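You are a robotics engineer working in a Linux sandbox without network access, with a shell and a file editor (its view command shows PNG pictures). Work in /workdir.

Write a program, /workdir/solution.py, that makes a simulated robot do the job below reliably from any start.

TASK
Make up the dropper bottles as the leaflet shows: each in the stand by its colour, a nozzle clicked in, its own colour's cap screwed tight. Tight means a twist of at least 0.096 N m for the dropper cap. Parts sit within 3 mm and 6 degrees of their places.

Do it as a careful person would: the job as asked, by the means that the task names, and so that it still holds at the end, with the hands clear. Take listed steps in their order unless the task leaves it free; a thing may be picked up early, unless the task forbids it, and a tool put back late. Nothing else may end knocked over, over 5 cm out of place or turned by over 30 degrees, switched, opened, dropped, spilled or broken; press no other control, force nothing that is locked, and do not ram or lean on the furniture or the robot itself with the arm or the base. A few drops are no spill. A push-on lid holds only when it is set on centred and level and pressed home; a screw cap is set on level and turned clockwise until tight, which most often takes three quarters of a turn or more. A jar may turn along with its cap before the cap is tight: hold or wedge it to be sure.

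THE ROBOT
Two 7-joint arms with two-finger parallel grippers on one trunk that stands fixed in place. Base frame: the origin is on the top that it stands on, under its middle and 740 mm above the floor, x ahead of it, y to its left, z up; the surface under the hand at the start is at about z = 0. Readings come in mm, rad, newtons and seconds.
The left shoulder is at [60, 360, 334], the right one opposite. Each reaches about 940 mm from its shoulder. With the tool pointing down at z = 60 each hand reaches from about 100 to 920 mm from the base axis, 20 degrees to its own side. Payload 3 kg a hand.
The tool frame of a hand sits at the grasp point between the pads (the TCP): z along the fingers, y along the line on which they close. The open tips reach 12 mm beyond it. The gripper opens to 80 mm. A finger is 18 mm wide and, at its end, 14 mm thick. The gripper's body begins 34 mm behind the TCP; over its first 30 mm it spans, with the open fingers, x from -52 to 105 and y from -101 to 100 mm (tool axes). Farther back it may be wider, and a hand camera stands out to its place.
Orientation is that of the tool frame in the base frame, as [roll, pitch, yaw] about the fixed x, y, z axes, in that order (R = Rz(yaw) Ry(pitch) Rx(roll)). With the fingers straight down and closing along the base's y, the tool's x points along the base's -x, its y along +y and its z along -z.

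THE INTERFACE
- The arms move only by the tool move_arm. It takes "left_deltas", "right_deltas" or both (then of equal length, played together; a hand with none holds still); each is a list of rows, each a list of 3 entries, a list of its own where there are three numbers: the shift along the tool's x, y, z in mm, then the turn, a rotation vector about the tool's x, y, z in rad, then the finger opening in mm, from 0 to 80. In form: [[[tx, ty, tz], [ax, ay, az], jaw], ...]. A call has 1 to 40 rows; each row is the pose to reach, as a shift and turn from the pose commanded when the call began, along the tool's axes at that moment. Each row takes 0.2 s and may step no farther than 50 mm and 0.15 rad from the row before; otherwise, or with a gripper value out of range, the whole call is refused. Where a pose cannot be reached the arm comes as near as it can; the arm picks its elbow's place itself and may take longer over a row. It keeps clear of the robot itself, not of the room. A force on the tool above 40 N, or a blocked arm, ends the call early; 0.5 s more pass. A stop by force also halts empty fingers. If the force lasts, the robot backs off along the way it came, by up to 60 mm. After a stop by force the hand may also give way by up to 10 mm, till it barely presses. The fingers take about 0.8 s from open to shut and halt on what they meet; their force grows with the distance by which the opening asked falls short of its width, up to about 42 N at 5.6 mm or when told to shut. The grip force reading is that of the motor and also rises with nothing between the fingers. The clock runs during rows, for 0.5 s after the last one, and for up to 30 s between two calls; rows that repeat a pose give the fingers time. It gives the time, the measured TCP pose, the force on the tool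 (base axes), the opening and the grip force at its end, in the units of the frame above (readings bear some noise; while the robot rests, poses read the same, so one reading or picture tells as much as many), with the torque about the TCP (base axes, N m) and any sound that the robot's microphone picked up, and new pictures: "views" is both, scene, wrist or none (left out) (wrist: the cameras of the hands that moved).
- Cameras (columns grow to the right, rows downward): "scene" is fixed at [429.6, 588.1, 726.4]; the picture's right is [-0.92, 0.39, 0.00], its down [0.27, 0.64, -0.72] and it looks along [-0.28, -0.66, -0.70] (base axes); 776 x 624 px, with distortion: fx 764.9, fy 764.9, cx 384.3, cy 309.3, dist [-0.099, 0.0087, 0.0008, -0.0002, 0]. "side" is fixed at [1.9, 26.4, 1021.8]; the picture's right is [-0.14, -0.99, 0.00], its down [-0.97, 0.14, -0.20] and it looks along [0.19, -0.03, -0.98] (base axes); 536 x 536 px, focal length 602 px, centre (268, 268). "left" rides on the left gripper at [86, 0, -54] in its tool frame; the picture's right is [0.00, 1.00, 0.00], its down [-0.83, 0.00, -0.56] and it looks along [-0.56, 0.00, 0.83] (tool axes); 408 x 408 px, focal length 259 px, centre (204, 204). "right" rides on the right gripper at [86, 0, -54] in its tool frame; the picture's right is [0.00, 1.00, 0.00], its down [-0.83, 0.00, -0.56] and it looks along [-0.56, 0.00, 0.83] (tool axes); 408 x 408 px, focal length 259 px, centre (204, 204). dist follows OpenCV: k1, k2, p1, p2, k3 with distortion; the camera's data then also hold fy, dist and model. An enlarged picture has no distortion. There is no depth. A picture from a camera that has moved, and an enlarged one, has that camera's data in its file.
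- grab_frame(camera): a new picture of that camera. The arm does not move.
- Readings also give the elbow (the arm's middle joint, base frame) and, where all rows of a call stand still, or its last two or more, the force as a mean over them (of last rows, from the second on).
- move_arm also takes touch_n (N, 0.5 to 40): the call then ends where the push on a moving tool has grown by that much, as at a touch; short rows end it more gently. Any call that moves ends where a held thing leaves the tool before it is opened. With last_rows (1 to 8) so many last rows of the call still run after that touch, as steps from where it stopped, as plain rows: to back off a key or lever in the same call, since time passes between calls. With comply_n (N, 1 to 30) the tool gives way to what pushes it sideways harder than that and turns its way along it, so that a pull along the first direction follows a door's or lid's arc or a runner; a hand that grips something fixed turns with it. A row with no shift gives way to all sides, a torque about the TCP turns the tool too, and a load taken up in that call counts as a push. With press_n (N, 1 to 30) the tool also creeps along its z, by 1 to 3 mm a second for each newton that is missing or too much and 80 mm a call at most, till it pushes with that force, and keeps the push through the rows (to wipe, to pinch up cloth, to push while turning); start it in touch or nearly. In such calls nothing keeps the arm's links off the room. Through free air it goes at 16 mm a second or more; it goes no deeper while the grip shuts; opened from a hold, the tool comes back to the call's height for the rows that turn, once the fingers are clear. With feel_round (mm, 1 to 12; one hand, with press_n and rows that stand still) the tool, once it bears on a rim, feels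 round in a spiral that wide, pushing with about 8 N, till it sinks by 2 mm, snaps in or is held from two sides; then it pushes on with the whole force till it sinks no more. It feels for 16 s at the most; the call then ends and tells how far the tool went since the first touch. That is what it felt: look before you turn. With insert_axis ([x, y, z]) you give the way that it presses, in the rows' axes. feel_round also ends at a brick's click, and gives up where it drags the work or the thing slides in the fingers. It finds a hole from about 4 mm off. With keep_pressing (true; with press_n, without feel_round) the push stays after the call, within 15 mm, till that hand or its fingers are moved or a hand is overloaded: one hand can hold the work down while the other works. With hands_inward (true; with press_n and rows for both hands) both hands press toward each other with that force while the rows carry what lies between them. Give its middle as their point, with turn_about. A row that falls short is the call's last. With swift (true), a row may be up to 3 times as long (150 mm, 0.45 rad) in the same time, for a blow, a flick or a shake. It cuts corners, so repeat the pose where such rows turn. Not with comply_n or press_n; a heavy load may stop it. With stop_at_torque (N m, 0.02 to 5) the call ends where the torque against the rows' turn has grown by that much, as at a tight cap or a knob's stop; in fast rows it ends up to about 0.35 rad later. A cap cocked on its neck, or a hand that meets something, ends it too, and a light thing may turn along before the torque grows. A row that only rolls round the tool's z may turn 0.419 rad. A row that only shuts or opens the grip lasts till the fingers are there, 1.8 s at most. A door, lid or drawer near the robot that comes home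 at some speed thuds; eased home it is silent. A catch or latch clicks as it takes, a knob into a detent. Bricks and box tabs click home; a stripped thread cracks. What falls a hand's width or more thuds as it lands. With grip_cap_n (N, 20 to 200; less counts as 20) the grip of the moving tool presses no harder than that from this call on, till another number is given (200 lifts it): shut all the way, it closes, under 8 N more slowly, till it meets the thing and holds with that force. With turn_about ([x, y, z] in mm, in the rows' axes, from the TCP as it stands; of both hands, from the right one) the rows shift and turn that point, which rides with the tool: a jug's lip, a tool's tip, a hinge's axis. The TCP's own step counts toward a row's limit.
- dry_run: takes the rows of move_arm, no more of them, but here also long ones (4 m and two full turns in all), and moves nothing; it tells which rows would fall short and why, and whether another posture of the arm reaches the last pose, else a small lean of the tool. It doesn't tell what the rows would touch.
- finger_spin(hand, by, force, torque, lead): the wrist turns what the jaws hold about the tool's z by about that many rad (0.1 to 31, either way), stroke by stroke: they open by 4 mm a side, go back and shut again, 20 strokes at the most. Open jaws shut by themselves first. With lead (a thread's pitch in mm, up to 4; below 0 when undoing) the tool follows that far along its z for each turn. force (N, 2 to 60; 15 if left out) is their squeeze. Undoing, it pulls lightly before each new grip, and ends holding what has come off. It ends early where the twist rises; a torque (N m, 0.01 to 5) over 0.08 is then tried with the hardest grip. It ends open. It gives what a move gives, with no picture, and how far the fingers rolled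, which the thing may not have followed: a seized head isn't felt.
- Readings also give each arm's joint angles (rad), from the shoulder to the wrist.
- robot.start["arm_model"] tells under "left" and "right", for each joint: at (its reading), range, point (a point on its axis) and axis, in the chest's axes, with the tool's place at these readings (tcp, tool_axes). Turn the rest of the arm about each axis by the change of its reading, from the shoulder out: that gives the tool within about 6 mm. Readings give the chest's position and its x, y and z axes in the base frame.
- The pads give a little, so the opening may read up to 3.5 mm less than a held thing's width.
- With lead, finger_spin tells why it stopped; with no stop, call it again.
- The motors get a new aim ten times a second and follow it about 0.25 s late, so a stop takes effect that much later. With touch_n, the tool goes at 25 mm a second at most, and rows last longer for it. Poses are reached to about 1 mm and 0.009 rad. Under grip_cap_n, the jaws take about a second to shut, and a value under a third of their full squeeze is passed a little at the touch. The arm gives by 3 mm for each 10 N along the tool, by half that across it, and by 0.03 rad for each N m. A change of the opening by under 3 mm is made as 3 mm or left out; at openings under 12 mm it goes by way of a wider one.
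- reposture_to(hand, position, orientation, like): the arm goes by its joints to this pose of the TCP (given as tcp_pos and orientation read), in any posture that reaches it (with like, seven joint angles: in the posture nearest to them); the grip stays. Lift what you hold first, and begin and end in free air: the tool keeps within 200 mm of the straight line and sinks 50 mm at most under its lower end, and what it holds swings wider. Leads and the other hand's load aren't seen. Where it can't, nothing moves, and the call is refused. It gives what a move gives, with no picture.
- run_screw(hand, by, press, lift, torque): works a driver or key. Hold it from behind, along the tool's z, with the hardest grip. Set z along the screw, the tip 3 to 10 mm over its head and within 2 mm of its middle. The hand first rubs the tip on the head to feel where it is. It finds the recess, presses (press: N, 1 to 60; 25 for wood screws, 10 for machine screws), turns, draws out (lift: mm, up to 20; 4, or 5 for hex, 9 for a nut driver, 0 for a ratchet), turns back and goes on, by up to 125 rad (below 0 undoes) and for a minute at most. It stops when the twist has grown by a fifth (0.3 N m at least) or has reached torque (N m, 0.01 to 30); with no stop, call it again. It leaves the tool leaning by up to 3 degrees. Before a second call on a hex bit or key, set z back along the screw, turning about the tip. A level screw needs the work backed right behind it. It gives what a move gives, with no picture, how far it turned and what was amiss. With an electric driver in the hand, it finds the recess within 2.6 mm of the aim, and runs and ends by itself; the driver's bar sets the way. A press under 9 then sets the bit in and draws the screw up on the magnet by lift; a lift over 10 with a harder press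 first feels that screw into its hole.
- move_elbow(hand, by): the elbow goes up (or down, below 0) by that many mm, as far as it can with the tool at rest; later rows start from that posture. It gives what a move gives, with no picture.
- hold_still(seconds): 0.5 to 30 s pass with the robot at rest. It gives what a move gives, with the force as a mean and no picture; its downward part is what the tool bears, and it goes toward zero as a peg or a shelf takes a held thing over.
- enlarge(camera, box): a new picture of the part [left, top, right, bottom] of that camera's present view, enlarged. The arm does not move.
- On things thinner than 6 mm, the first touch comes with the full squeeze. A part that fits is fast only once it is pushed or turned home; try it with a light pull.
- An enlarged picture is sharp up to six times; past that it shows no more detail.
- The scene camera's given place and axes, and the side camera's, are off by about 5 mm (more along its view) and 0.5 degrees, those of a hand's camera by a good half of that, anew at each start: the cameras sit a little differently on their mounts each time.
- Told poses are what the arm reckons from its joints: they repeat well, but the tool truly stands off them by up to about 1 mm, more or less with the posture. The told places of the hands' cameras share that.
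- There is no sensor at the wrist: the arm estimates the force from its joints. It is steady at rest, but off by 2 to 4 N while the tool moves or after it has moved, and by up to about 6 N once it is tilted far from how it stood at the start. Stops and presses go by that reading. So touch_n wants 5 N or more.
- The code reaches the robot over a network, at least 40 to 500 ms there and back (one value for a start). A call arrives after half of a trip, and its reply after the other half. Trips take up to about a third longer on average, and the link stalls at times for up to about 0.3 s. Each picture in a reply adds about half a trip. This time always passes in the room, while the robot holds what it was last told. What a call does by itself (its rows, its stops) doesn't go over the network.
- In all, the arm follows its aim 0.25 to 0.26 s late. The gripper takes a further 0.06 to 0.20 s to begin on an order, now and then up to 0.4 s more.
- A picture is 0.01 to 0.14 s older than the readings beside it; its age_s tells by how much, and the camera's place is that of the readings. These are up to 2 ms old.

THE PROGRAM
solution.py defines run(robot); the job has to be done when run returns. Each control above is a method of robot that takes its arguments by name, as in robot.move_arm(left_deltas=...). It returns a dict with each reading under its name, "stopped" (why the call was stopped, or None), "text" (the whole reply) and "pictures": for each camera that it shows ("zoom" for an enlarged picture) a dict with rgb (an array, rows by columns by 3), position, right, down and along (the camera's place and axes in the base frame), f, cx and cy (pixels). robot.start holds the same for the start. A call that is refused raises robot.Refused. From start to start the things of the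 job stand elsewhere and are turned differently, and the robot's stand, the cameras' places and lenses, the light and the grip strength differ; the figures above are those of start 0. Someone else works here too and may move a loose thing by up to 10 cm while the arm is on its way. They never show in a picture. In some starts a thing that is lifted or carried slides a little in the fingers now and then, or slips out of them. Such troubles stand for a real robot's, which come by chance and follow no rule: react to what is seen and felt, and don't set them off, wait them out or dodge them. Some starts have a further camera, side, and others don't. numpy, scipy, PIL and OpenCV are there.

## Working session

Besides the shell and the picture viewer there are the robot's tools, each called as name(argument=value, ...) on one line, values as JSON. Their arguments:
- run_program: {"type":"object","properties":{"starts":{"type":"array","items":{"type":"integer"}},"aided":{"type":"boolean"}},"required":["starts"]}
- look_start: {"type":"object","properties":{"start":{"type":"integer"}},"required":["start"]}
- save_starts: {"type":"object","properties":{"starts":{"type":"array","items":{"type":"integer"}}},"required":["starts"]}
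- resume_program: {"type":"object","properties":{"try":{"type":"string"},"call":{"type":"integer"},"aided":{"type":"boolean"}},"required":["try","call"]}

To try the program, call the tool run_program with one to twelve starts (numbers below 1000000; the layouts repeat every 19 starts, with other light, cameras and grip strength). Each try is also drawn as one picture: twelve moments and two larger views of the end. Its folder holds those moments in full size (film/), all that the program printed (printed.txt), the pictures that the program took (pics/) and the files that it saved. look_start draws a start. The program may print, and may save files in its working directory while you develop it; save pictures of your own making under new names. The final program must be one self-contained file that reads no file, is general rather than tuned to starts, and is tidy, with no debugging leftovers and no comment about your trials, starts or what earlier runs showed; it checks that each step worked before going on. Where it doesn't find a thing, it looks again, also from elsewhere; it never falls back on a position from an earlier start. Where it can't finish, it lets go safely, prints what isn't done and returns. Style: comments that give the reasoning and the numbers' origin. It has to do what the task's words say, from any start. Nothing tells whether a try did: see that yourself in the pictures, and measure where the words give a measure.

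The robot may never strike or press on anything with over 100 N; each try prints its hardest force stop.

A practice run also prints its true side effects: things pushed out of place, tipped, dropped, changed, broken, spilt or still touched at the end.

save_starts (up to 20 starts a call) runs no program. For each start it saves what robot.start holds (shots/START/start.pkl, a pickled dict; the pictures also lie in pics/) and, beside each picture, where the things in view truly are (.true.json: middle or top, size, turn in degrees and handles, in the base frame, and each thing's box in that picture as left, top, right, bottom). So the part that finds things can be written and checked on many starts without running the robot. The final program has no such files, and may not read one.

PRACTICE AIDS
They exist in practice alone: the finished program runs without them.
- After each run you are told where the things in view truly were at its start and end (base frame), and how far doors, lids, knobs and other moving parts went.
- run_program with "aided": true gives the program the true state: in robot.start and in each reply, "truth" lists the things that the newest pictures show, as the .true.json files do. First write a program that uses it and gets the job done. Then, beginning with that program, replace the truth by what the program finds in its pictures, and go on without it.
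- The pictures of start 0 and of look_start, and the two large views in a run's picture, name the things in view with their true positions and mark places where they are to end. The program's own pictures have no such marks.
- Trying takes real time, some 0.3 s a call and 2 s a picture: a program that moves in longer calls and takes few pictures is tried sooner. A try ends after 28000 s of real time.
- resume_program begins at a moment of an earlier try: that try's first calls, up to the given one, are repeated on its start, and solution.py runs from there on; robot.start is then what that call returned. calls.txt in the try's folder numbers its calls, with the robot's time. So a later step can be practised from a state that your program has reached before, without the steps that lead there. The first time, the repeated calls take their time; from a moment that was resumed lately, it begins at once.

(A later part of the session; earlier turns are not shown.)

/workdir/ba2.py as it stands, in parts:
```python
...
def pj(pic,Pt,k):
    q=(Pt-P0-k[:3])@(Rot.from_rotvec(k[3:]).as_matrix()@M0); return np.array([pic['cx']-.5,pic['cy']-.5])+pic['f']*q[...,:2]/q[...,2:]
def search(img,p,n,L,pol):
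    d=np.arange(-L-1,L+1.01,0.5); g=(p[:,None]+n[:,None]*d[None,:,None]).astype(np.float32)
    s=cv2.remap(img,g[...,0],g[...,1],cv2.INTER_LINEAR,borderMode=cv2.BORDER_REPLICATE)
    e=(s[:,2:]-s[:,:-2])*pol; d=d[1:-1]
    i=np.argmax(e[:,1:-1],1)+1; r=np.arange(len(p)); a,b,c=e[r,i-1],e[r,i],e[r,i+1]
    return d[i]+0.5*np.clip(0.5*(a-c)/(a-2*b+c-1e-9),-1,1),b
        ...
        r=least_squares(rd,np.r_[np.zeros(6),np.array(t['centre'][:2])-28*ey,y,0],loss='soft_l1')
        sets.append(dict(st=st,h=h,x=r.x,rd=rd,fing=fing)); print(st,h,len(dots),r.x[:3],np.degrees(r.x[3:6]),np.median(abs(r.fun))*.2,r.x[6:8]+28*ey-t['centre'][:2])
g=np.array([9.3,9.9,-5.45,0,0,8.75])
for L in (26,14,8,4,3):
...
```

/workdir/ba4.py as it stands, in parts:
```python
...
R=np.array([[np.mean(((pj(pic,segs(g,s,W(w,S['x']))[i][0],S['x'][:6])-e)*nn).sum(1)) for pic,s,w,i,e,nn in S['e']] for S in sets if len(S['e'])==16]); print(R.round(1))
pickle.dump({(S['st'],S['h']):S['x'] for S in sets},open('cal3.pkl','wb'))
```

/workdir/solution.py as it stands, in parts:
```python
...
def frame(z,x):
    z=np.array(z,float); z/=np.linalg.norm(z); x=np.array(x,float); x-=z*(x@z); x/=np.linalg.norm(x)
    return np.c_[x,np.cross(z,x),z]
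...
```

```bash
cd /workdir && cat > ba5.py <<'E'
exec(open('ba2.py').read().split('g=np.array([9.3')[0].replace('print(st,h,len(dots)','(st,h,len(dots)'))
C=pickle.load(open('cal3.pkl','rb'))
def segs(g,s,w):
    xa,ya,sa,xt,zt,yb,zb,sb,xc,zc,st=g; t=np.linspace(0,1,16)[:,None]
    S=[([xa,s*(w/2+ya),-4.5],[xa,s*(w/2+ya+sa),7.5],[0,s,0]),([xt,s*(w/2+3),zt],[xt,s*(w/2+7),zt+st],[0,0,1]),
       ([7.5,s*(w/2+yb),zb],[-3,s*(w/2+yb+sb),zb],[0,s,0]),([xc,s*(w/2+2),zc],[xc,s*(w/2+7.5),zc],[0,0,1])]
    return [(np.array(a)+t*(np.array(b)-a),np.array(n,float)) for a,b,n in S]
g0=np.array([8.66,9.31,0,8.66,9.62,8.13,-5.38,0,8.66,-5.38,.1]); g=g0.copy(); N=len(g)
for S in sets: S['x']=C[S['st'],S['h']]
def W(w,x): return w+x[10+(w>40)]
for L in (6,4):
    for S in sets:
        S['e']=[]
        for pic,img,w in S['fing']:
            for s in(-1,1):
                for i,(P,n) in enumerate(segs(g,s,W(w,S['x']))):
                    uv=pj(pic,P,S['x'][:6])
                    if uv.min()<5 or uv.max()>402: continue
                    d=uv[-1]-uv[0]; nn=np.array([d[1],-d[0]])/np.linalg.norm(d); nn*=np.sign(nn@(pj(pic,P[0]+n,S['x'][:6])-uv[0])); nn=np.tile(nn,(len(uv),1))
                    dd,ww=search(img,uv,nn,L,1); S['e'].append((pic,s,w,i,uv+dd[:,None]*nn,nn))
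    def rf(S,g,k): return np.concatenate([((pj(pic,segs(g,s,W(w,k))[i][0],k[:6])-e)*nn).sum(1)/pic['f']*100/0.1 for pic,s,w,i,e,nn in S['e']])
    def f(x): return np.concatenate([np.r_[S['rd'](x[N+12*i:N+10+12*i]),rf(S,x[:N],x[N+12*i:N+12+12*i]),x[N+10+12*i:N+12+12*i]/0.3] for i,S in enumerate(sets)]+[(x[:N]-g0)/.5])
    x=np.r_[g,np.concatenate([S['x'] for S in sets])]
    r=least_squares(f,x,loss='soft_l1',max_nfev=15,x_scale='jac'); g=r.x[:N]
    for i,S in enumerate(sets): S['x']=r.x[N+12*i:N+12+12*i]
    print(g)
for S in sets:
    k=S['x']
    r=least_squares(lambda k:np.r_[rf(S,g,np.r_[k[:6],0,0,0,0,k[6:]]),k[:3]/3,k[3:6]/0.004,k[6:]/0.15],np.zeros(8),loss='soft_l1',x_scale='jac')
    print(S['st'],S['h'],k[:3],np.degrees(k[3:6]),[w for _,_,w in S['fing']][:2],k[10:],'| diff',r.x[:3]-k[:3],np.degrees(r.x[3:6]-k[3:6]),np.median(abs(rf(S,g,k))).round(2),np.median(abs(S['rd'](k[:10]))).round(2))
R=np.array([[np.mean(((pj(pic,segs(g,s,W(w,S['x']))[i][0],S['x'][:6])-e)*nn).sum(1)) for pic,s,w,i,e,nn in S['e']] for S in sets if len(S['e'])==16]); print(R.round(1))
pickle.dump({(S['st'],S['h']):S['x'] for S in sets},open('cal5.pkl','wb'))
E
time python ba5.py
```

```text
[ 8.832  9.365  0.018  7.663 10.65   7.97  -5.743  0.007  8.691 -5.209  0.121]
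[ 8.869  9.353  0.016  7.399 10.865  7.957 -5.785  0.004  8.523 -5.111  0.108]
3 left [-0.358  1.363  0.582] [-0.128  0.055 -0.138] [15.8, 80.0] [ 0.023 -0.151] | diff [ 0.167 -0.088  0.087] [-0.034 -0.1   -0.037] 0.17 0.35
3 right [-4.638 -0.572  0.192] [-0.081 -0.079 -0.046] [15.7, 79.5] [-0.109 -0.309] | diff [0.229 0.024 0.066] [ 0.01  -0.117  0.01 ] 0.22 0.4
4 left [-0.515 -1.698 -5.088] [-0.222 -0.009 -0.073] [15.7, 80.0] [-0.01   0.111] | diff [-0.093 -0.003 -0.022] [-0.002  0.043 -0.001] 0.21 0.37
4 right [ 2.179  0.194 -3.534] [-0.008  0.115  0.185] [15.4, 80.0] [ 0.119 -0.122] | diff [ 0.133 -0.037  0.006] [-0.012 -0.047 -0.015] 0.25 0.32
8 left [-1.271 -1.801  2.366] [-0.06   0.069 -0.08 ] [15.8, 79.9] [0.104 0.107] | diff [-0.129 -0.013 -0.059] [-0.006  0.074 -0.006] 0.21 0.32
8 right [-1.783  0.542  1.566] [-0.27  -0.144  0.018] [15.8, 79.9] [ 0.153 -0.094] | diff [-0.015  0.06  -0.005] [0.023 0.008 0.025] 0.25 0.43
10 left [ 0.107  2.673 -2.582] [-0.138 -0.195 -0.139] [15.8, 79.9] [ 0.107 -0.001] | diff [-0.161 -0.011 -0.107] [-0.003  0.106 -0.003] 0.26 0.36
10 right [-1.349 -0.195 -1.678] [ 0.354 -0.252  0.113] [15.6, 79.9] [0.155 0.176] | diff [-0.299 -0.012 -0.135] [-0.004  0.169 -0.006] 0.26 0.33
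16 left [ 1.456  1.755 -5.899] [ 0.119 -0.124  0.196] [16.6, 79.6] [-0.159 -0.199] | diff [0.245 0.023 0.094] [ 0.007 -0.126  0.008] 0.18 0.35
16 right [-1.089  0.213  0.836] [-0.133  0.276  0.004] [15.8, 79.6] [-0.056  0.043] | diff [ 0.009  0.114 -0.005] [ 0.044 -0.001  0.048] 0.22 0.31
[[ 0.2  0.4 -0.1  0.  -0.1  0.1  0.1  0.2  0.   0.1 -0.  -0.7 -0.1 -1.9  0.1  0.6]
 [-0.2  0.1  0.2  0.1  0.2  0.3 -0.2 -0.  -0.3 -0.4  0.2  0.2  0.2 -0.1 -0.1 -0.4]
 [ 0.2  0.2 -0.1 -0.2 -0.2  0.2  0.1  0.2  0.1  0.1 -0.2 -0.4 -0.3 -0.6  0.4  0.3]
 [-0.1 -0.1  0.1 -0.1  0.2  0.3 -0.2 -0.   0.  -0.4 -0.   0.4  0.3  0.2 -0.3 -0.5]
 [ 0.3  0.4 -0.3 -0.1 -0.2 -0.   0.2 -0.1  0.2  0.  -0.3 -0.6 -0.1 -0.4  0.1  0.3]
 [-0.2 -2.9  0.1  0.1  0.2  0.3 -0.1  0.1 -0.2  0.   0.4  0.6  0.1  0.1 -0.3 -0.3]]
real	0m14.960s
user	0m15.943s
sys	0m0.225s
```

```bash
cd /workdir && python - <<'E'
import pickle,numpy as np,cv2
ims=[]
for f in ['005_start0','005_start15']+['006_start%d'%s for s in (3,4,8,10,16)]:
    T,D=pickle.load(open(f'runs/{f}/log.pkl','rb'))
    P=[p['rgb'] for tag,hh,r,p in D if tag=='part']
    sel=[]
    for im in P:
        c=im[150:258,150:258].astype(int); 
        if ((c.max(2)-c.min(2))>0.5*c.max(2)).mean()<0.3: sel.append(im)
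    sel=sel[-4:]
    row=[]
    for im in sel:
        im=im[104:304,104:304]
        L=np.log(cv2.GaussianBlur(im.astype(np.float32),(0,0),1)+2); g=L[...,1]-.5*(L[...,0]+L[...,2]); g=np.median(g)-g
        row+= [im,np.repeat(np.clip(60+g*1200,0,255).astype(np.uint8)[...,None],3,2)]
    while len(row)<8: row.append(row[0]*0)
    ims.append(np.hstack(row))
cv2.imwrite('v/a.png',np.vstack(ims)[...,::-1])
E
```

```text
Traceback (most recent call last):
  File "<stdin>", line 16, in <module>
IndexError: list index out of range
```

View /workdir/v/a.png

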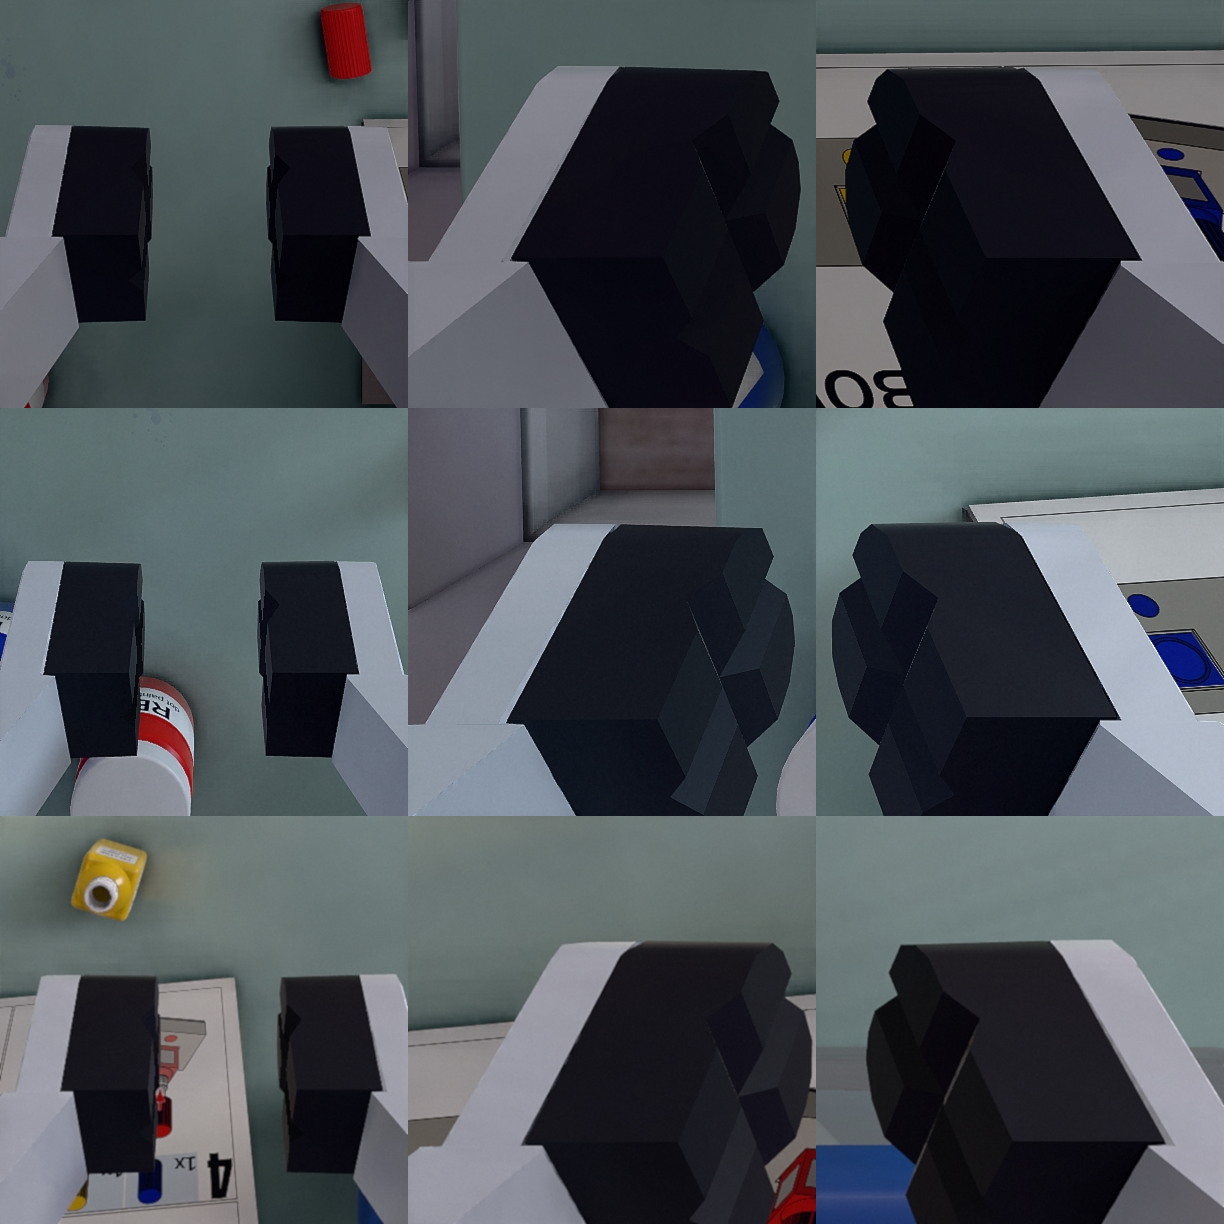

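```bash
cd /workdir && python - <<'E'
import pickle,numpy as np,cv2
ims=[]
for f in ['006_start%d'%s for s in (3,4,8,10,16)]:
    T,D=pickle.load(open(f'runs/{f}/log.pkl','rb'))
    P=[p['rgb'] for tag,hh,r,p in D if tag=='part']
    sel=[]
    for im in P:
        c=im[150:258,150:258].astype(int); 
        if ((c.max(2)-c.min(2))>0.6*c.max(2)).mean()<0.2: sel.append(im)
    sel=sel[-3:]
    row=[]
    for im in sel:
        im=im[104:304,104:304]
        L=np.log(cv2.GaussianBlur(im.astype(np.float32),(0,0),1)+2); g=L[...,1]-.5*(L[...,0]+L[...,2]); g=np.median(g)-g
        row+= [im,np.repeat(np.clip(60+g*1200,0,255).astype(np.uint8)[...,None],3,2)]
    while len(row)<6: row.append(np.zeros((200,200,3),np.uint8))
    ims.append(np.hstack(row))
cv2.imwrite('v/b.png',np.vstack(ims)[...,::-1])
E
```

```text
(no output)
```

View /workdir/v/b.png

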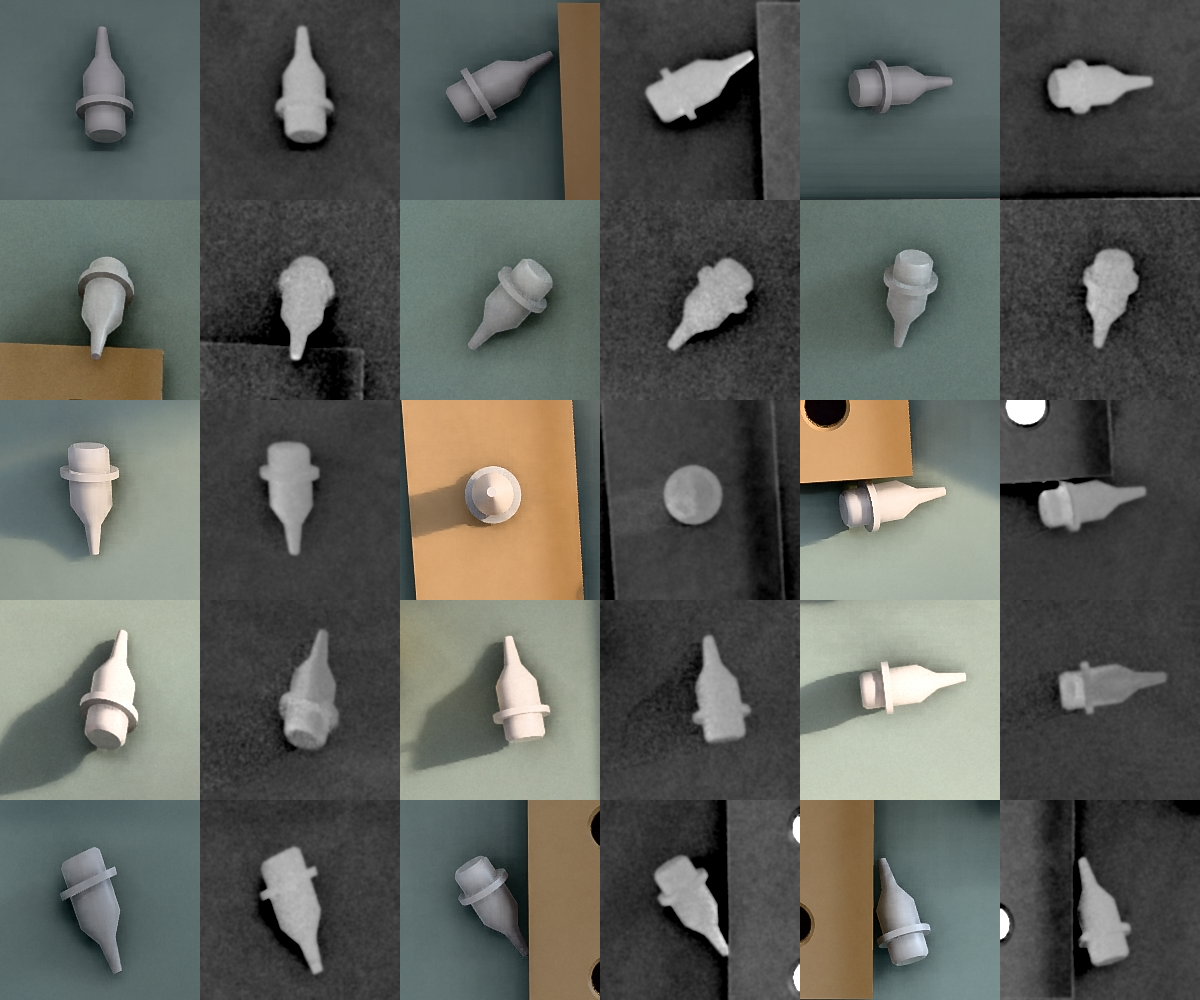

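```bash
mkdir -p /workdir/src /workdir/dev && cd /workdir && cat > src/p0_head.py <<'E'
"""Make up three dropper bottles: bottles into the stand, nozzles clicked in, caps screwed tight.

Lengths are in mm, angles in rad, forces in N. A pose is a 4 x 4 matrix in the base frame.
"""
import itertools

import cv2
import numpy as np
from scipy.optimize import least_squares
from scipy.spatial.transform import Rotation


class Trouble(Exception):
    """A step did not work; the caller may look again and retry."""
E
cat > src/p1_geom.py <<'E'
# ---------------------------------------------------------------- geometry

X, Y, Z = np.eye(3)


def unit(vector):
    return vector / np.linalg.norm(vector)


def shift(x=0., y=0., z=0.):
    place = np.eye(4)
    place[:3, 3] = x, y, z
    return place


def turn(vector):
    place = np.eye(4)
    place[:3, :3] = Rotation.from_rotvec(vector).as_matrix()
    return place


def aimed(position, z, x=None):
    """The pose at position with its z along z and its x as near to x as can be."""
    z = unit(np.asarray(z, float))
    x = np.asarray(x if x is not None else X if abs(z[0]) < 0.8 else Y, float)
    x = unit(x - z * (x @ z))
    place = shift(*position)
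    place[:3, :3] = np.c_[x, np.cross(z, x), z]
    return place


def heading(angle, rise=0.):
    return np.array([np.cos(angle) * np.cos(rise), np.sin(angle) * np.cos(rise), np.sin(rise)])


def inverse(place):
    return np.linalg.inv(place)


def carry(place, points):
    return np.asarray(points, float) @ place[:3, :3].T + place[:3, 3]


def rotation_of(place):
    return Rotation.from_matrix(place[..., :3, :3]).as_rotvec()


def apart(one, other):
    """Distance and angle between two poses."""
    step = inverse(one) @ other
    return np.linalg.norm(step[:3, 3]), np.linalg.norm(rotation_of(step))


def angle_between(one, other):
    return np.arccos(np.clip(unit(one) @ unit(other), -1, 1))


def between(one, other, share):
    """The pose at that share of the straight way from one pose to the other."""
    step = inverse(one) @ other
    return one @ shift(*step[:3, 3] * share) @ turn(rotation_of(step) * share)


def ring(radius, z, half=None):
    """A circle round the z axis or, with half, an oblong with corners of that radius."""
    angles = (np.arange(48) + 0.5) * np.pi / 24
    flat = np.c_[np.cos(angles), np.sin(angles)]
    corner = 0 if half is None else np.sign(flat) * (np.asarray(half) - radius)
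    return np.c_[radius * flat + corner, np.full(48, z)]


def lathe(*profile):
    return np.vstack([ring(*section) for section in profile])


def corners(xs, ys, zs):
    return np.array(list(itertools.product(xs, ys, zs)), float)


class Block:
    """A box that the hands must miss; round its upright edges fully and it is a cylinder."""

    def __init__(self, place, half, rounding=0.):
        self.place, self.half, self.rounding = place, np.array(half, float), rounding

    def distance(self, points):
        out = np.abs((points - self.place[:3, 3]) @ self.place[:3, :3]) - self.half
        x, y = out[..., 0] + self.rounding, out[..., 1] + self.rounding
        side = np.hypot(np.maximum(x, 0), np.maximum(y, 0)) + np.minimum(np.maximum(x, y), 0) - self.rounding
        end = out[..., 2]
        return np.hypot(np.maximum(side, 0), np.maximum(end, 0)) + np.minimum(np.maximum(side, end), 0)


def post(place, radius, low, high):
    return Block(place @ shift(z=(low + high) / 2), (radius, radius, (high - low) / 2), radius)
E
cat > src/p2_shapes.py <<'E'
# ---------------------------------------------------------------- the things of the job
# All sizes were measured by fitting outlines to enlarged pictures of the parts.

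COLOURS = ('red', 'yellow', 'blue')

# Nozzle: origin in the flange's underside, z toward the tip.
PLUG_RADIUS, PLUG_LENGTH, FLANGE_RADIUS, FLANGE_HEIGHT, NOZZLE_RADIUS = 5.85, 7., 8.35, 2., 6.05
NOZZLE_LIES = 8., -0.265        # lying on flange and tip: height of the origin, rise of the axis
# Cap: origin in the middle, z toward the closed end.
CAP_RADIUS, CAP_HALF, CAP_BORE = 13., 21.5, 9.
# Bottle: origin in the middle of its foot.
BOTTLE_HALF, BOTTLE_HEIGHT, NECK_RADIUS = 16.8, 77.7, 8.5
# Stand: origin under its middle, x along the row of pockets, y from the dots to the pockets.
STAND_HALF, STAND_HEIGHT, PITCH, DOT_Y, POCKET_Y, POCKET_FLOOR = (105., 43.), 26., 64., -28., 9., 4.
# Nozzle holder: origin under its middle, x along its three holes.
HOLDER_HALF, HOLDER_HEIGHT, HOLE_PITCH = (67.5, 25.), 16., 45.


class Shape:
    """A solid as convex pieces. Marks are convex too, but lie on it in plain view."""

    def __init__(self, pieces, marks=()):
        self.pieces, self.marks = list(pieces), list(marks)
        points = np.vstack(self.pieces + self.marks)
        self.middle = (points.min(0) + points.max(0)) / 2
        self.radius = np.linalg.norm(points - self.middle, axis=1).max()


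NOZZLE = Shape([lathe((PLUG_RADIUS - 1, -PLUG_LENGTH), (PLUG_RADIUS, 1.2 - PLUG_LENGTH), (PLUG_RADIUS, 0)),
                lathe((FLANGE_RADIUS, 0), (FLANGE_RADIUS, FLANGE_HEIGHT)),
                lathe((NOZZLE_RADIUS, FLANGE_HEIGHT), (NOZZLE_RADIUS, 11), (2.45, 17)),
                lathe((2.45, 17), (1.35, 26))])
CAP = Shape([lathe((CAP_RADIUS - 0.5, -CAP_HALF), (CAP_RADIUS, 0.5 - CAP_HALF), (CAP_RADIUS, CAP_HALF - 1.6),
                   (CAP_RADIUS - 0.5, CAP_HALF - 0.5), (CAP_RADIUS - 1.6, CAP_HALF))])
NECK = Shape([], [lathe((NECK_RADIUS, 63), (NECK_RADIUS, BOTTLE_HEIGHT))])
BOTTLE = Shape([lathe((2.5, 0, BOTTLE_HALF - 1.5), (4, 1.5, BOTTLE_HALF), (4, 53, BOTTLE_HALF),
                      (2.5, 54.5, BOTTLE_HALF - 1.5)),
                lathe((16, 54.5), (NECK_RADIUS, 63))], NECK.marks)
STAND = Shape([lathe((1, 0, STAND_HALF), (1, STAND_HEIGHT, STAND_HALF))],
              [ring(7.5, STAND_HEIGHT) + (k * PITCH, DOT_Y, 0) for k in (-1, 0, 1)])
HOLDER = Shape([lathe((0.5, 0, HOLDER_HALF), (0.5, HOLDER_HEIGHT, HOLDER_HALF))])
SHAPES = {'nozzle': NOZZLE, 'cap': CAP, 'bottle': BOTTLE, 'stand': STAND, 'holder': HOLDER}


class Thing:
    def __init__(self, kind, place, colour=None):
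        self.kind, self.place, self.colour, self.shape = kind, place, colour, SHAPES[kind]

    def __str__(self):
        return f'{self.colour} {self.kind}' if self.colour else self.kind

    @property
    def middle(self):
        return carry(self.place, self.shape.middle)

    @property
    def axis(self):
        return self.place[:3, 2]

    def blocks(self):
        place = self.place
        if self.kind == 'nozzle':
            return [post(place, NOZZLE_RADIUS, -PLUG_LENGTH, 14), post(place, FLANGE_RADIUS, 0, FLANGE_HEIGHT),
                    post(place, 3, 14, 26)]
        if self.kind == 'cap':
            return [post(place, CAP_RADIUS, -CAP_HALF, CAP_HALF)]
        if self.kind == 'bottle':
            return [Block(place @ shift(z=29), (BOTTLE_HALF, BOTTLE_HALF, 29), 4), post(place, 9, 58, BOTTLE_HEIGHT)]
        half, height = (STAND_HALF, STAND_HEIGHT) if self.kind == 'stand' else (HOLDER_HALF, HOLDER_HEIGHT)
        return [Block(place @ shift(z=height / 2), (*half, height / 2))]
E
cat > src/p3_vision.py <<'E'
# ---------------------------------------------------------------- pictures and outline fitting

class View:
    """A picture with the pose of its camera (x right, y down, z along the view)."""

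    def __init__(self, picture, camera, covers=()):
        self.rgb, self.focal, self.camera = picture['rgb'], picture['f'], camera
        self.centre = np.array([picture['cx'], picture['cy']]) - 0.5    # pixel k spans k to k + 1
        self.size = np.array(self.rgb.shape[1::-1])
        self.eye = camera[:3, 3]
        # Differences of logarithms keep a surface's colour the same in light and shade.
        red, green, blue = cv2.split(np.log(cv2.GaussianBlur(self.rgb.astype(np.float32), (0, 0), 0.8) + 8))
        self.light, self.green, self.warm = (red + green + blue) / 3, green - (red + blue) / 2, red - blue
        # White differs from the table by only 0.1 in green, so that channel is raised above shadow edges.
        self.channels = cv2.merge([self.light, 5 * self.green, self.warm])
        self.covers = [self.hull(cover)[1] for cover in covers]

    def depth(self, points):
        return (points - self.eye) @ self.camera[:3, 2]

    def project(self, points):
        local = (points - self.eye) @ self.camera[:3, :3]
        return self.centre + self.focal * local[..., :2] / np.maximum(local[..., 2:], 1)

    def scale(self, point):
        """Pixels a mm at that point."""
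        return self.focal / max(self.depth(point), 1)

    def ray(self, pixels):
        flat = (np.asarray(pixels, float) - self.centre) / self.focal
        return np.concatenate([flat, np.ones_like(flat[..., :1])], -1) @ self.camera[:3, :3].T

    def on_level(self, pixels, height):
        ray = self.ray(pixels)
        return self.eye + ray * (height - self.eye[2]) / np.minimum(ray[..., 2:], -1e-3)

    def hull(self, points):
        pixels = self.project(points)
        order = cv2.convexHull(pixels.astype(np.float32), returnPoints=False).ravel()
        return order, pixels[order]

    def shows(self, pixels, margin=2):
        """Which pixels lie in the picture and are not behind a finger."""
        seen = ((pixels > margin) & (pixels < self.size - 1 - margin)).all(-1)
        for cover in self.covers:
            seen &= outside(cover, pixels) > margin
        return seen


def sample(image, pixels):
    pixels = np.asarray(pixels, np.float32)
    if pixels.ndim == 2:
        return sample(image, pixels[None])[0]
    return cv2.remap(image, pixels[..., 0], pixels[..., 1], cv2.INTER_LINEAR, borderMode=cv2.BORDER_REPLICATE)


def sides(hull):
    edges = np.roll(hull, -1, 0) - hull
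    lengths = np.linalg.norm(edges, axis=1) + 1e-9
    return edges, lengths, np.c_[edges[:, 1], -edges[:, 0]] / lengths[:, None]


def outside(hull, pixels):
    """How far pixels lie outside a convex polygon (below 0: inside)."""
    _, lengths, normals = sides(hull)
    real = lengths > 1e-3
    return (pixels @ normals[real].T - (hull * normals).sum(1)[real]).max(-1)


def outline(view, shape, place, covers=()):
    """Points of the shape's visible outline: in its own frame, as pixels, and the outward normals."""
    spacing = max(1.5, shape.radius * view.scale(carry(place, shape.middle)) / 25)
    pieces = shape.pieces + shape.marks
    hulls = [view.hull(carry(place, piece)) for piece in pieces]
    covers = [view.hull(cover)[1] for cover in covers]
    found = []
    for k, (order, hull) in enumerate(hulls):
        edges, lengths, normals = sides(hull)
        ends = np.cumsum(lengths)
        along = np.arange(spacing / 2, ends[-1], spacing)
        side = np.searchsorted(ends, along)
        share = (1 - (ends[side] - along) / lengths[side])[:, None]
        points = pieces[k][order[side]] * (1 - share) + pieces[k][np.roll(order, -1)[side]] * share
        pixels = hull[side] + edges[side] * share
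        seen = view.shows(pixels)
        hiding = [other for m, (_, other) in enumerate(hulls) if m != k] if k < len(shape.pieces) else []
        for other in hiding + covers:
            seen &= outside(other, pixels) > 0.5
        found.append(np.c_[points, pixels, normals[side]][seen])
    found = np.vstack(found)
    return found[:, :3], found[:, 3:5], found[:, 5:]


def find_edges(image, pixels, normals, reach):
    """Offset along each normal to the strongest edge within reach, and that edge's slope.

    In a picture of one channel only edges from dark to bright count.
    """
    steps = np.arange(-reach - 1, reach + 1.01, 0.5)
    profile = sample(image, pixels[:, None] + normals[:, None] * steps[:, None])
    slope = profile[:, 2:] - profile[:, :-2]
    if slope.ndim == 3:
        slope = np.linalg.norm(slope, axis=2)
    steps = steps[1:-1]
    best = np.argmax((slope * (1 - 0.4 * (steps / reach) ** 2))[:, 1:-1], 1) + 1
    before, peak, after = (slope[np.arange(len(best)), best + k] for k in (-1, 0, 1))
    vertex = np.clip(0.5 * (before - after) / np.minimum(before - 2 * peak + after, -1e-9), -1, 1)
    return steps[best] + 0.5 * vertex, peak


FLAT = (30, 30, 0, 0, 0, 1)     # spreads for a thing that rests on a level: x, y and its turn about z
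FREE = (30, 30, 30, 1, 1, 1)
EDGE = 0.05                     # the least slope a pixel of a true edge; grain stays below it


def fit(views, shape, place, spread=FLAT, reach=3., covers=(), axes=np.eye(3)):
    """Move a shape until its outline lies on the edges in all views.

    spread tells how far it may be off in shift and turn along axes; reach is the first search range in mm.
    Gives the pose and the share of the outline that has an edge under it.
    """
    basis = np.kron(np.eye(2), axes) * np.array(spread, float)
    moved = np.zeros(6)
    for share in (1, 0.6, 0.35, 0.2, 0.12):
        matches = []
        for view in views:
            points, pixels, normals = outline(view, shape, place, covers)
            if len(points):
                scale = view.scale(carry(place, shape.middle))
                span = max(reach * share * scale, 2)
                offsets, slopes = find_edges(view.channels, pixels, normals, span)
                matches.append((view, points, pixels + offsets[:, None] * normals, normals,
                                np.minimum(slopes / (2 * EDGE), 1), scale, span))
        for _ in range(3):
            pivot = carry(place, shape.middle)
            normal, pull = np.eye(6), -moved
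            for view, points, edges, normals, trust, scale, span in matches:
                points = carry(place, points)
                pixels = view.project(points)
                misses = ((edges - pixels) * normals).sum(1)
                slant = ((pixels - view.centre) * normals).sum(1) / view.focal
                pushes = np.c_[normals, -slant] @ view.camera[:3, :3].T * (view.focal / view.depth(points))[:, None]
                rows = np.c_[pushes, np.cross(points - pivot, pushes)] @ basis
                # Cauchy weights drop stray edges. Neighbours err alike, so a point counts as good to 0.4 mm only.
                weights = trust / (1 + (misses / (0.3 * span)) ** 2) / (1 + (0.4 * scale) ** 2)
                normal = normal + rows.T @ (rows * weights[:, None])
                pull = pull + rows.T @ (weights * misses)
            step = np.linalg.solve(normal, pull)
            moved = moved + step
            step = basis @ step
            place = shift(*pivot + step[:3]) @ turn(step[3:]) @ shift(*-pivot) @ place
    return place, support(views, shape, place, covers)


def support(views, shape, place, covers=()):
    """The share of the outline that has an edge within a third of a mm (a pixel at least)."""
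    hits = [np.zeros(0)]
    for view in views:
        _, pixels, normals = outline(view, shape, place, covers)
        if len(pixels):
            near = max(view.scale(carry(place, shape.middle)) / 3, 1)
            offsets, slopes = find_edges(view.channels, pixels, normals, 2.5 * near)
            hits.append((np.abs(offsets) < near) & (slopes > EDGE))
    hits = np.concatenate(hits)
    return hits.sum() / max(len(hits), 30)


def sweep(view, likeness, shape, places, radius):
    """Slide each pose's silhouette over a likeness map, up to radius mm; the best matches come first.

    The score is the correlation of the map with the silhouette against a band round it.
    """
    middle = carry(places[0], shape.middle)
    grain = shape.radius / 22                     # mm a cell: fine enough to show a flange or a corner
    zoom = 1 / (grain * view.scale(middle))
    half, span = 36, int(radius / grain) + 1
    spot = view.project(middle)
    if zoom < 0.7:
        likeness = cv2.GaussianBlur(likeness, (0, 0), 0.4 / zoom)
    grid = np.stack(np.meshgrid(*[np.arange(-half - span, half + span + 1)] * 2), -1)
    patch = sample(likeness, spot + grid / zoom) * view.shows(spot + grid / zoom, 0).astype(np.float32)
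    matches = []
    for place in places:
        centre = carry(place, shape.middle)
        inner = np.zeros((2 * half + 1,) * 2, np.uint8)
        for piece in shape.pieces + shape.marks:
            cells = (view.hull(carry(place, piece))[1] - view.project(centre)) * zoom + half
            cv2.fillConvexPoly(inner, np.round(cells * 16).astype(np.int32), 1, shift=4)
        both = cv2.dilate(inner, cv2.getStructuringElement(cv2.MORPH_ELLIPSE, (9, 9))).astype(np.float32)
        share, window = inner.sum() / both.sum(), both / both.sum()
        mean, square, cross = (cv2.matchTemplate(image, kernel.astype(np.float32), cv2.TM_CCORR) for image, kernel in
                               ((patch, window), (patch ** 2, window), (patch, (inner - share) * window)))
        scores = cross / np.sqrt(share * (1 - share) * (np.maximum(square - mean ** 2, 0) + 0.01))
        _, score, _, cell = cv2.minMaxLoc(scores)
        there = view.on_level(spot + (np.array(cell) - span) / zoom, centre[2])
        matches.append((score, shift(*there - centre) @ place))
    return sorted(matches, key=lambda match: -match[0])


def ramp(values, low, high):
    return np.clip((values - low) / (high - low), 0, 1).astype(np.float32)


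def likeness(view, colour, table):
    """From 0 to 1, how much each pixel looks like that colour. table: its light, green and warm."""
    green, warm = view.green - table[1], view.warm - table[2]
    if colour == 'red':
        return ramp(-green, 0.2, 0.4) * ramp(warm, 0.5, 0.9)
    if colour == 'yellow':
        return ramp(green, 0.05, 0.2) * ramp(warm, 0.7, 1.2)
    if colour == 'blue':
        return ramp(-warm, 0.5, 0.9)
    if colour == 'wood':
        return ramp(warm, 0.35, 0.6) * ramp(-np.abs(green + 0.05), -0.25, -0.15)
    return (ramp(-green, 0.015, 0.07) * ramp(-np.abs(warm), -0.65, -0.45) * ramp(green, -0.35, -0.25)
            * ramp(view.light - table[0], -1.2, -0.8))


# ---------------------------------------------------------------- the hand's camera

# Where the camera is meant to sit in the tool frame; its true seat is up to 6 mm off.
MOUNT = aimed((86.3, 0, -54.1), (-0.5622, 0, 0.8270), Y)


def finger_lines(opening):
    """Edges of both fingers as points in the tool frame, each with the direction from dark to bright."""
    lines = []
    for side in (-1, 1):
        for start, end, toward in (((8.87, 9.36, -4.5), (8.87, 9.36, 7.5), Y),    # black pad to white finger
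                                   ((7.5, 7.96, -5.79), (-3, 7.96, -5.79), Y),    # the same behind the pad
                                   ((7.4, 3, 10.87), (7.4, 7, 10.97), Z),         # the pad's tip
                                   ((8.52, 2, -5.11), (8.52, 7.5, -5.11), Z)):    # the pad's heel
            mirror = np.array([1, side, 1])
            lines.append(((np.linspace(start, end, 12) + (0, opening / 2, 0)) * mirror, toward * mirror))
    return lines


def calibrate(shots):
    """The camera's true seat, from enlarged pictures of the fingers: (picture, opening) pairs."""
    greys = [cv2.GaussianBlur(np.sqrt(picture['rgb'].astype(np.float32).mean(2)), (0, 0), 0.8) for picture, _ in shots]
    views = [View(picture, MOUNT) for picture, _ in shots]

    def lines_in(view, opening, margin):
        for k, (points, toward) in enumerate(finger_lines(opening)):
            pixels = view.project(points)
            if view.shows(pixels, margin).all():
                normal = unit((pixels[-1] - pixels[0])[::-1] * (1, -1))
                yield k, points, pixels, normal * np.sign(normal @ (view.project(points[0] + toward) - pixels[0]))

    # Coarse: of all seats on a grid of 0.8 mm, the one that has most contrast across the lines.
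    seats = corners(*[np.arange(-8, 8.1, 0.8)] * 3)
    contrast = np.zeros(len(seats))
    for view, grey, (_, opening) in zip(views, greys, shots):
        soft = cv2.GaussianBlur(grey, (0, 0), 4)
        for _, points, _, normal in lines_in(view, opening, -20):
            pixels = view.project(points[::3] - seats[:, None])
            contrast += np.minimum(sample(soft, pixels + 5 * normal) - sample(soft, pixels - 5 * normal), 4).sum(1)

    def seat(errors):
        return shift(*MOUNT[:3, 3] + errors[:3]) @ turn(errors[3:6]) @ shift(*-MOUNT[:3, 3]) @ MOUNT

    def openings(errors):
        for view, (_, opening) in zip(views, shots):
            view.camera = seat(errors)
            view.eye = view.camera[:3, 3]
        return [opening + errors[6 + (opening > 40)] for _, opening in shots]

    # Fine: shift, turn and the error of the two openings, each held by how far it is likely to be off.
    errors = np.r_[seats[contrast.argmax()], np.zeros(5)]
    likely = np.array([3, 3, 3, 0.004, 0.004, 0.004, 0.15, 0.15])
    for reach in (14, 7, 4):
        edges = []
        for n, (view, grey, opening) in enumerate(zip(views, greys, openings(errors))):
            for k, _, pixels, normal in lines_in(view, opening, 4):
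                offsets, _ = find_edges(grey, pixels, np.tile(normal, (len(pixels), 1)), reach)
                edges.append((n, k, pixels @ normal + offsets, normal))

        def misses(errors):
            lines = [finger_lines(opening) for opening in openings(errors)]
            return np.concatenate([(views[n].project(lines[n][k][0]) @ normal - found) * 1000 / views[n].focal
                                   for n, k, found, normal in edges] + [errors / likely])    # in tenths of a mm

        result = least_squares(misses, errors, loss='soft_l1', x_scale=likely, max_nfev=20)
        errors = result.x
    if np.median(np.abs(result.fun)) > 1:
        raise Trouble('the fingers do not show clearly enough to calibrate the camera')
    return seat(errors)
E
cat > build.py <<'E'
import sys,glob
parts=[open(f).read().rstrip('\n') for f in sorted(glob.glob('/workdir/src/p*.py'))]
text='\n\n\n'.join(parts)+'\n'
open('/workdir/core.py','w').write(text)
for name in sys.argv[1:]: text+='\n\n'+open(f'/workdir/dev/{name}.py').read()
open('/workdir/solution.py','w').write(text)
print(len(text.split('\n')),'lines')
E
python build.py && cat > t_cal.py <<'E'
from core import *
import pickle,time
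np.set_printoptions(precision=2,suppress=True)
C=pickle.load(open('cal5.pkl','rb'))
for st in (3,4,8,10,16):
    T,D=pickle.load(open(f'runs/006_start{st}/log.pkl','rb'))
    for h in('left','right'):
        t=time.time(); M=calibrate([(p,r[h+'_grip_width']) for tag,hh,r,p in D if tag=='finger' and hh==h])
        k=C[st,h]; print(st,h,M[:3,3]-MOUNT[:3,3]-k[:3],np.degrees(rotation_of(M@inverse(MOUNT))-k[3:6]),round(time.time()-t,2))
E
python t_cal.py
```

```text
473 lines
3 left [ 0.18 -0.09  0.07] [-0.03 -0.1  -0.04] 0.18
3 right [ 0.29 -0.01  0.02] [ 0.   -0.12 -0.01] 0.18
4 left [-0.09  0.   -0.04] [ 0.    0.05 -0.  ] 0.16
4 right [ 0.14 -0.04  0.01] [-0.01 -0.05 -0.02] 0.16
8 left [-0.12 -0.01 -0.07] [-0.    0.07 -0.  ] 0.15
8 right [-0.    0.07 -0.03] [0.02 0.01 0.03] 0.17
10 left [-0.13 -0.01 -0.11] [-0.   0.1 -0. ] 0.16
10 right [-0.29  0.01 -0.15] [0.   0.17 0.  ] 0.19
16 left [ 0.23  0.01 -0.03] [-0.   -0.06  0.  ] 0.18
16 right [ 0.03  0.1  -0.  ] [ 0.04 -0.01  0.04] 0.17
```

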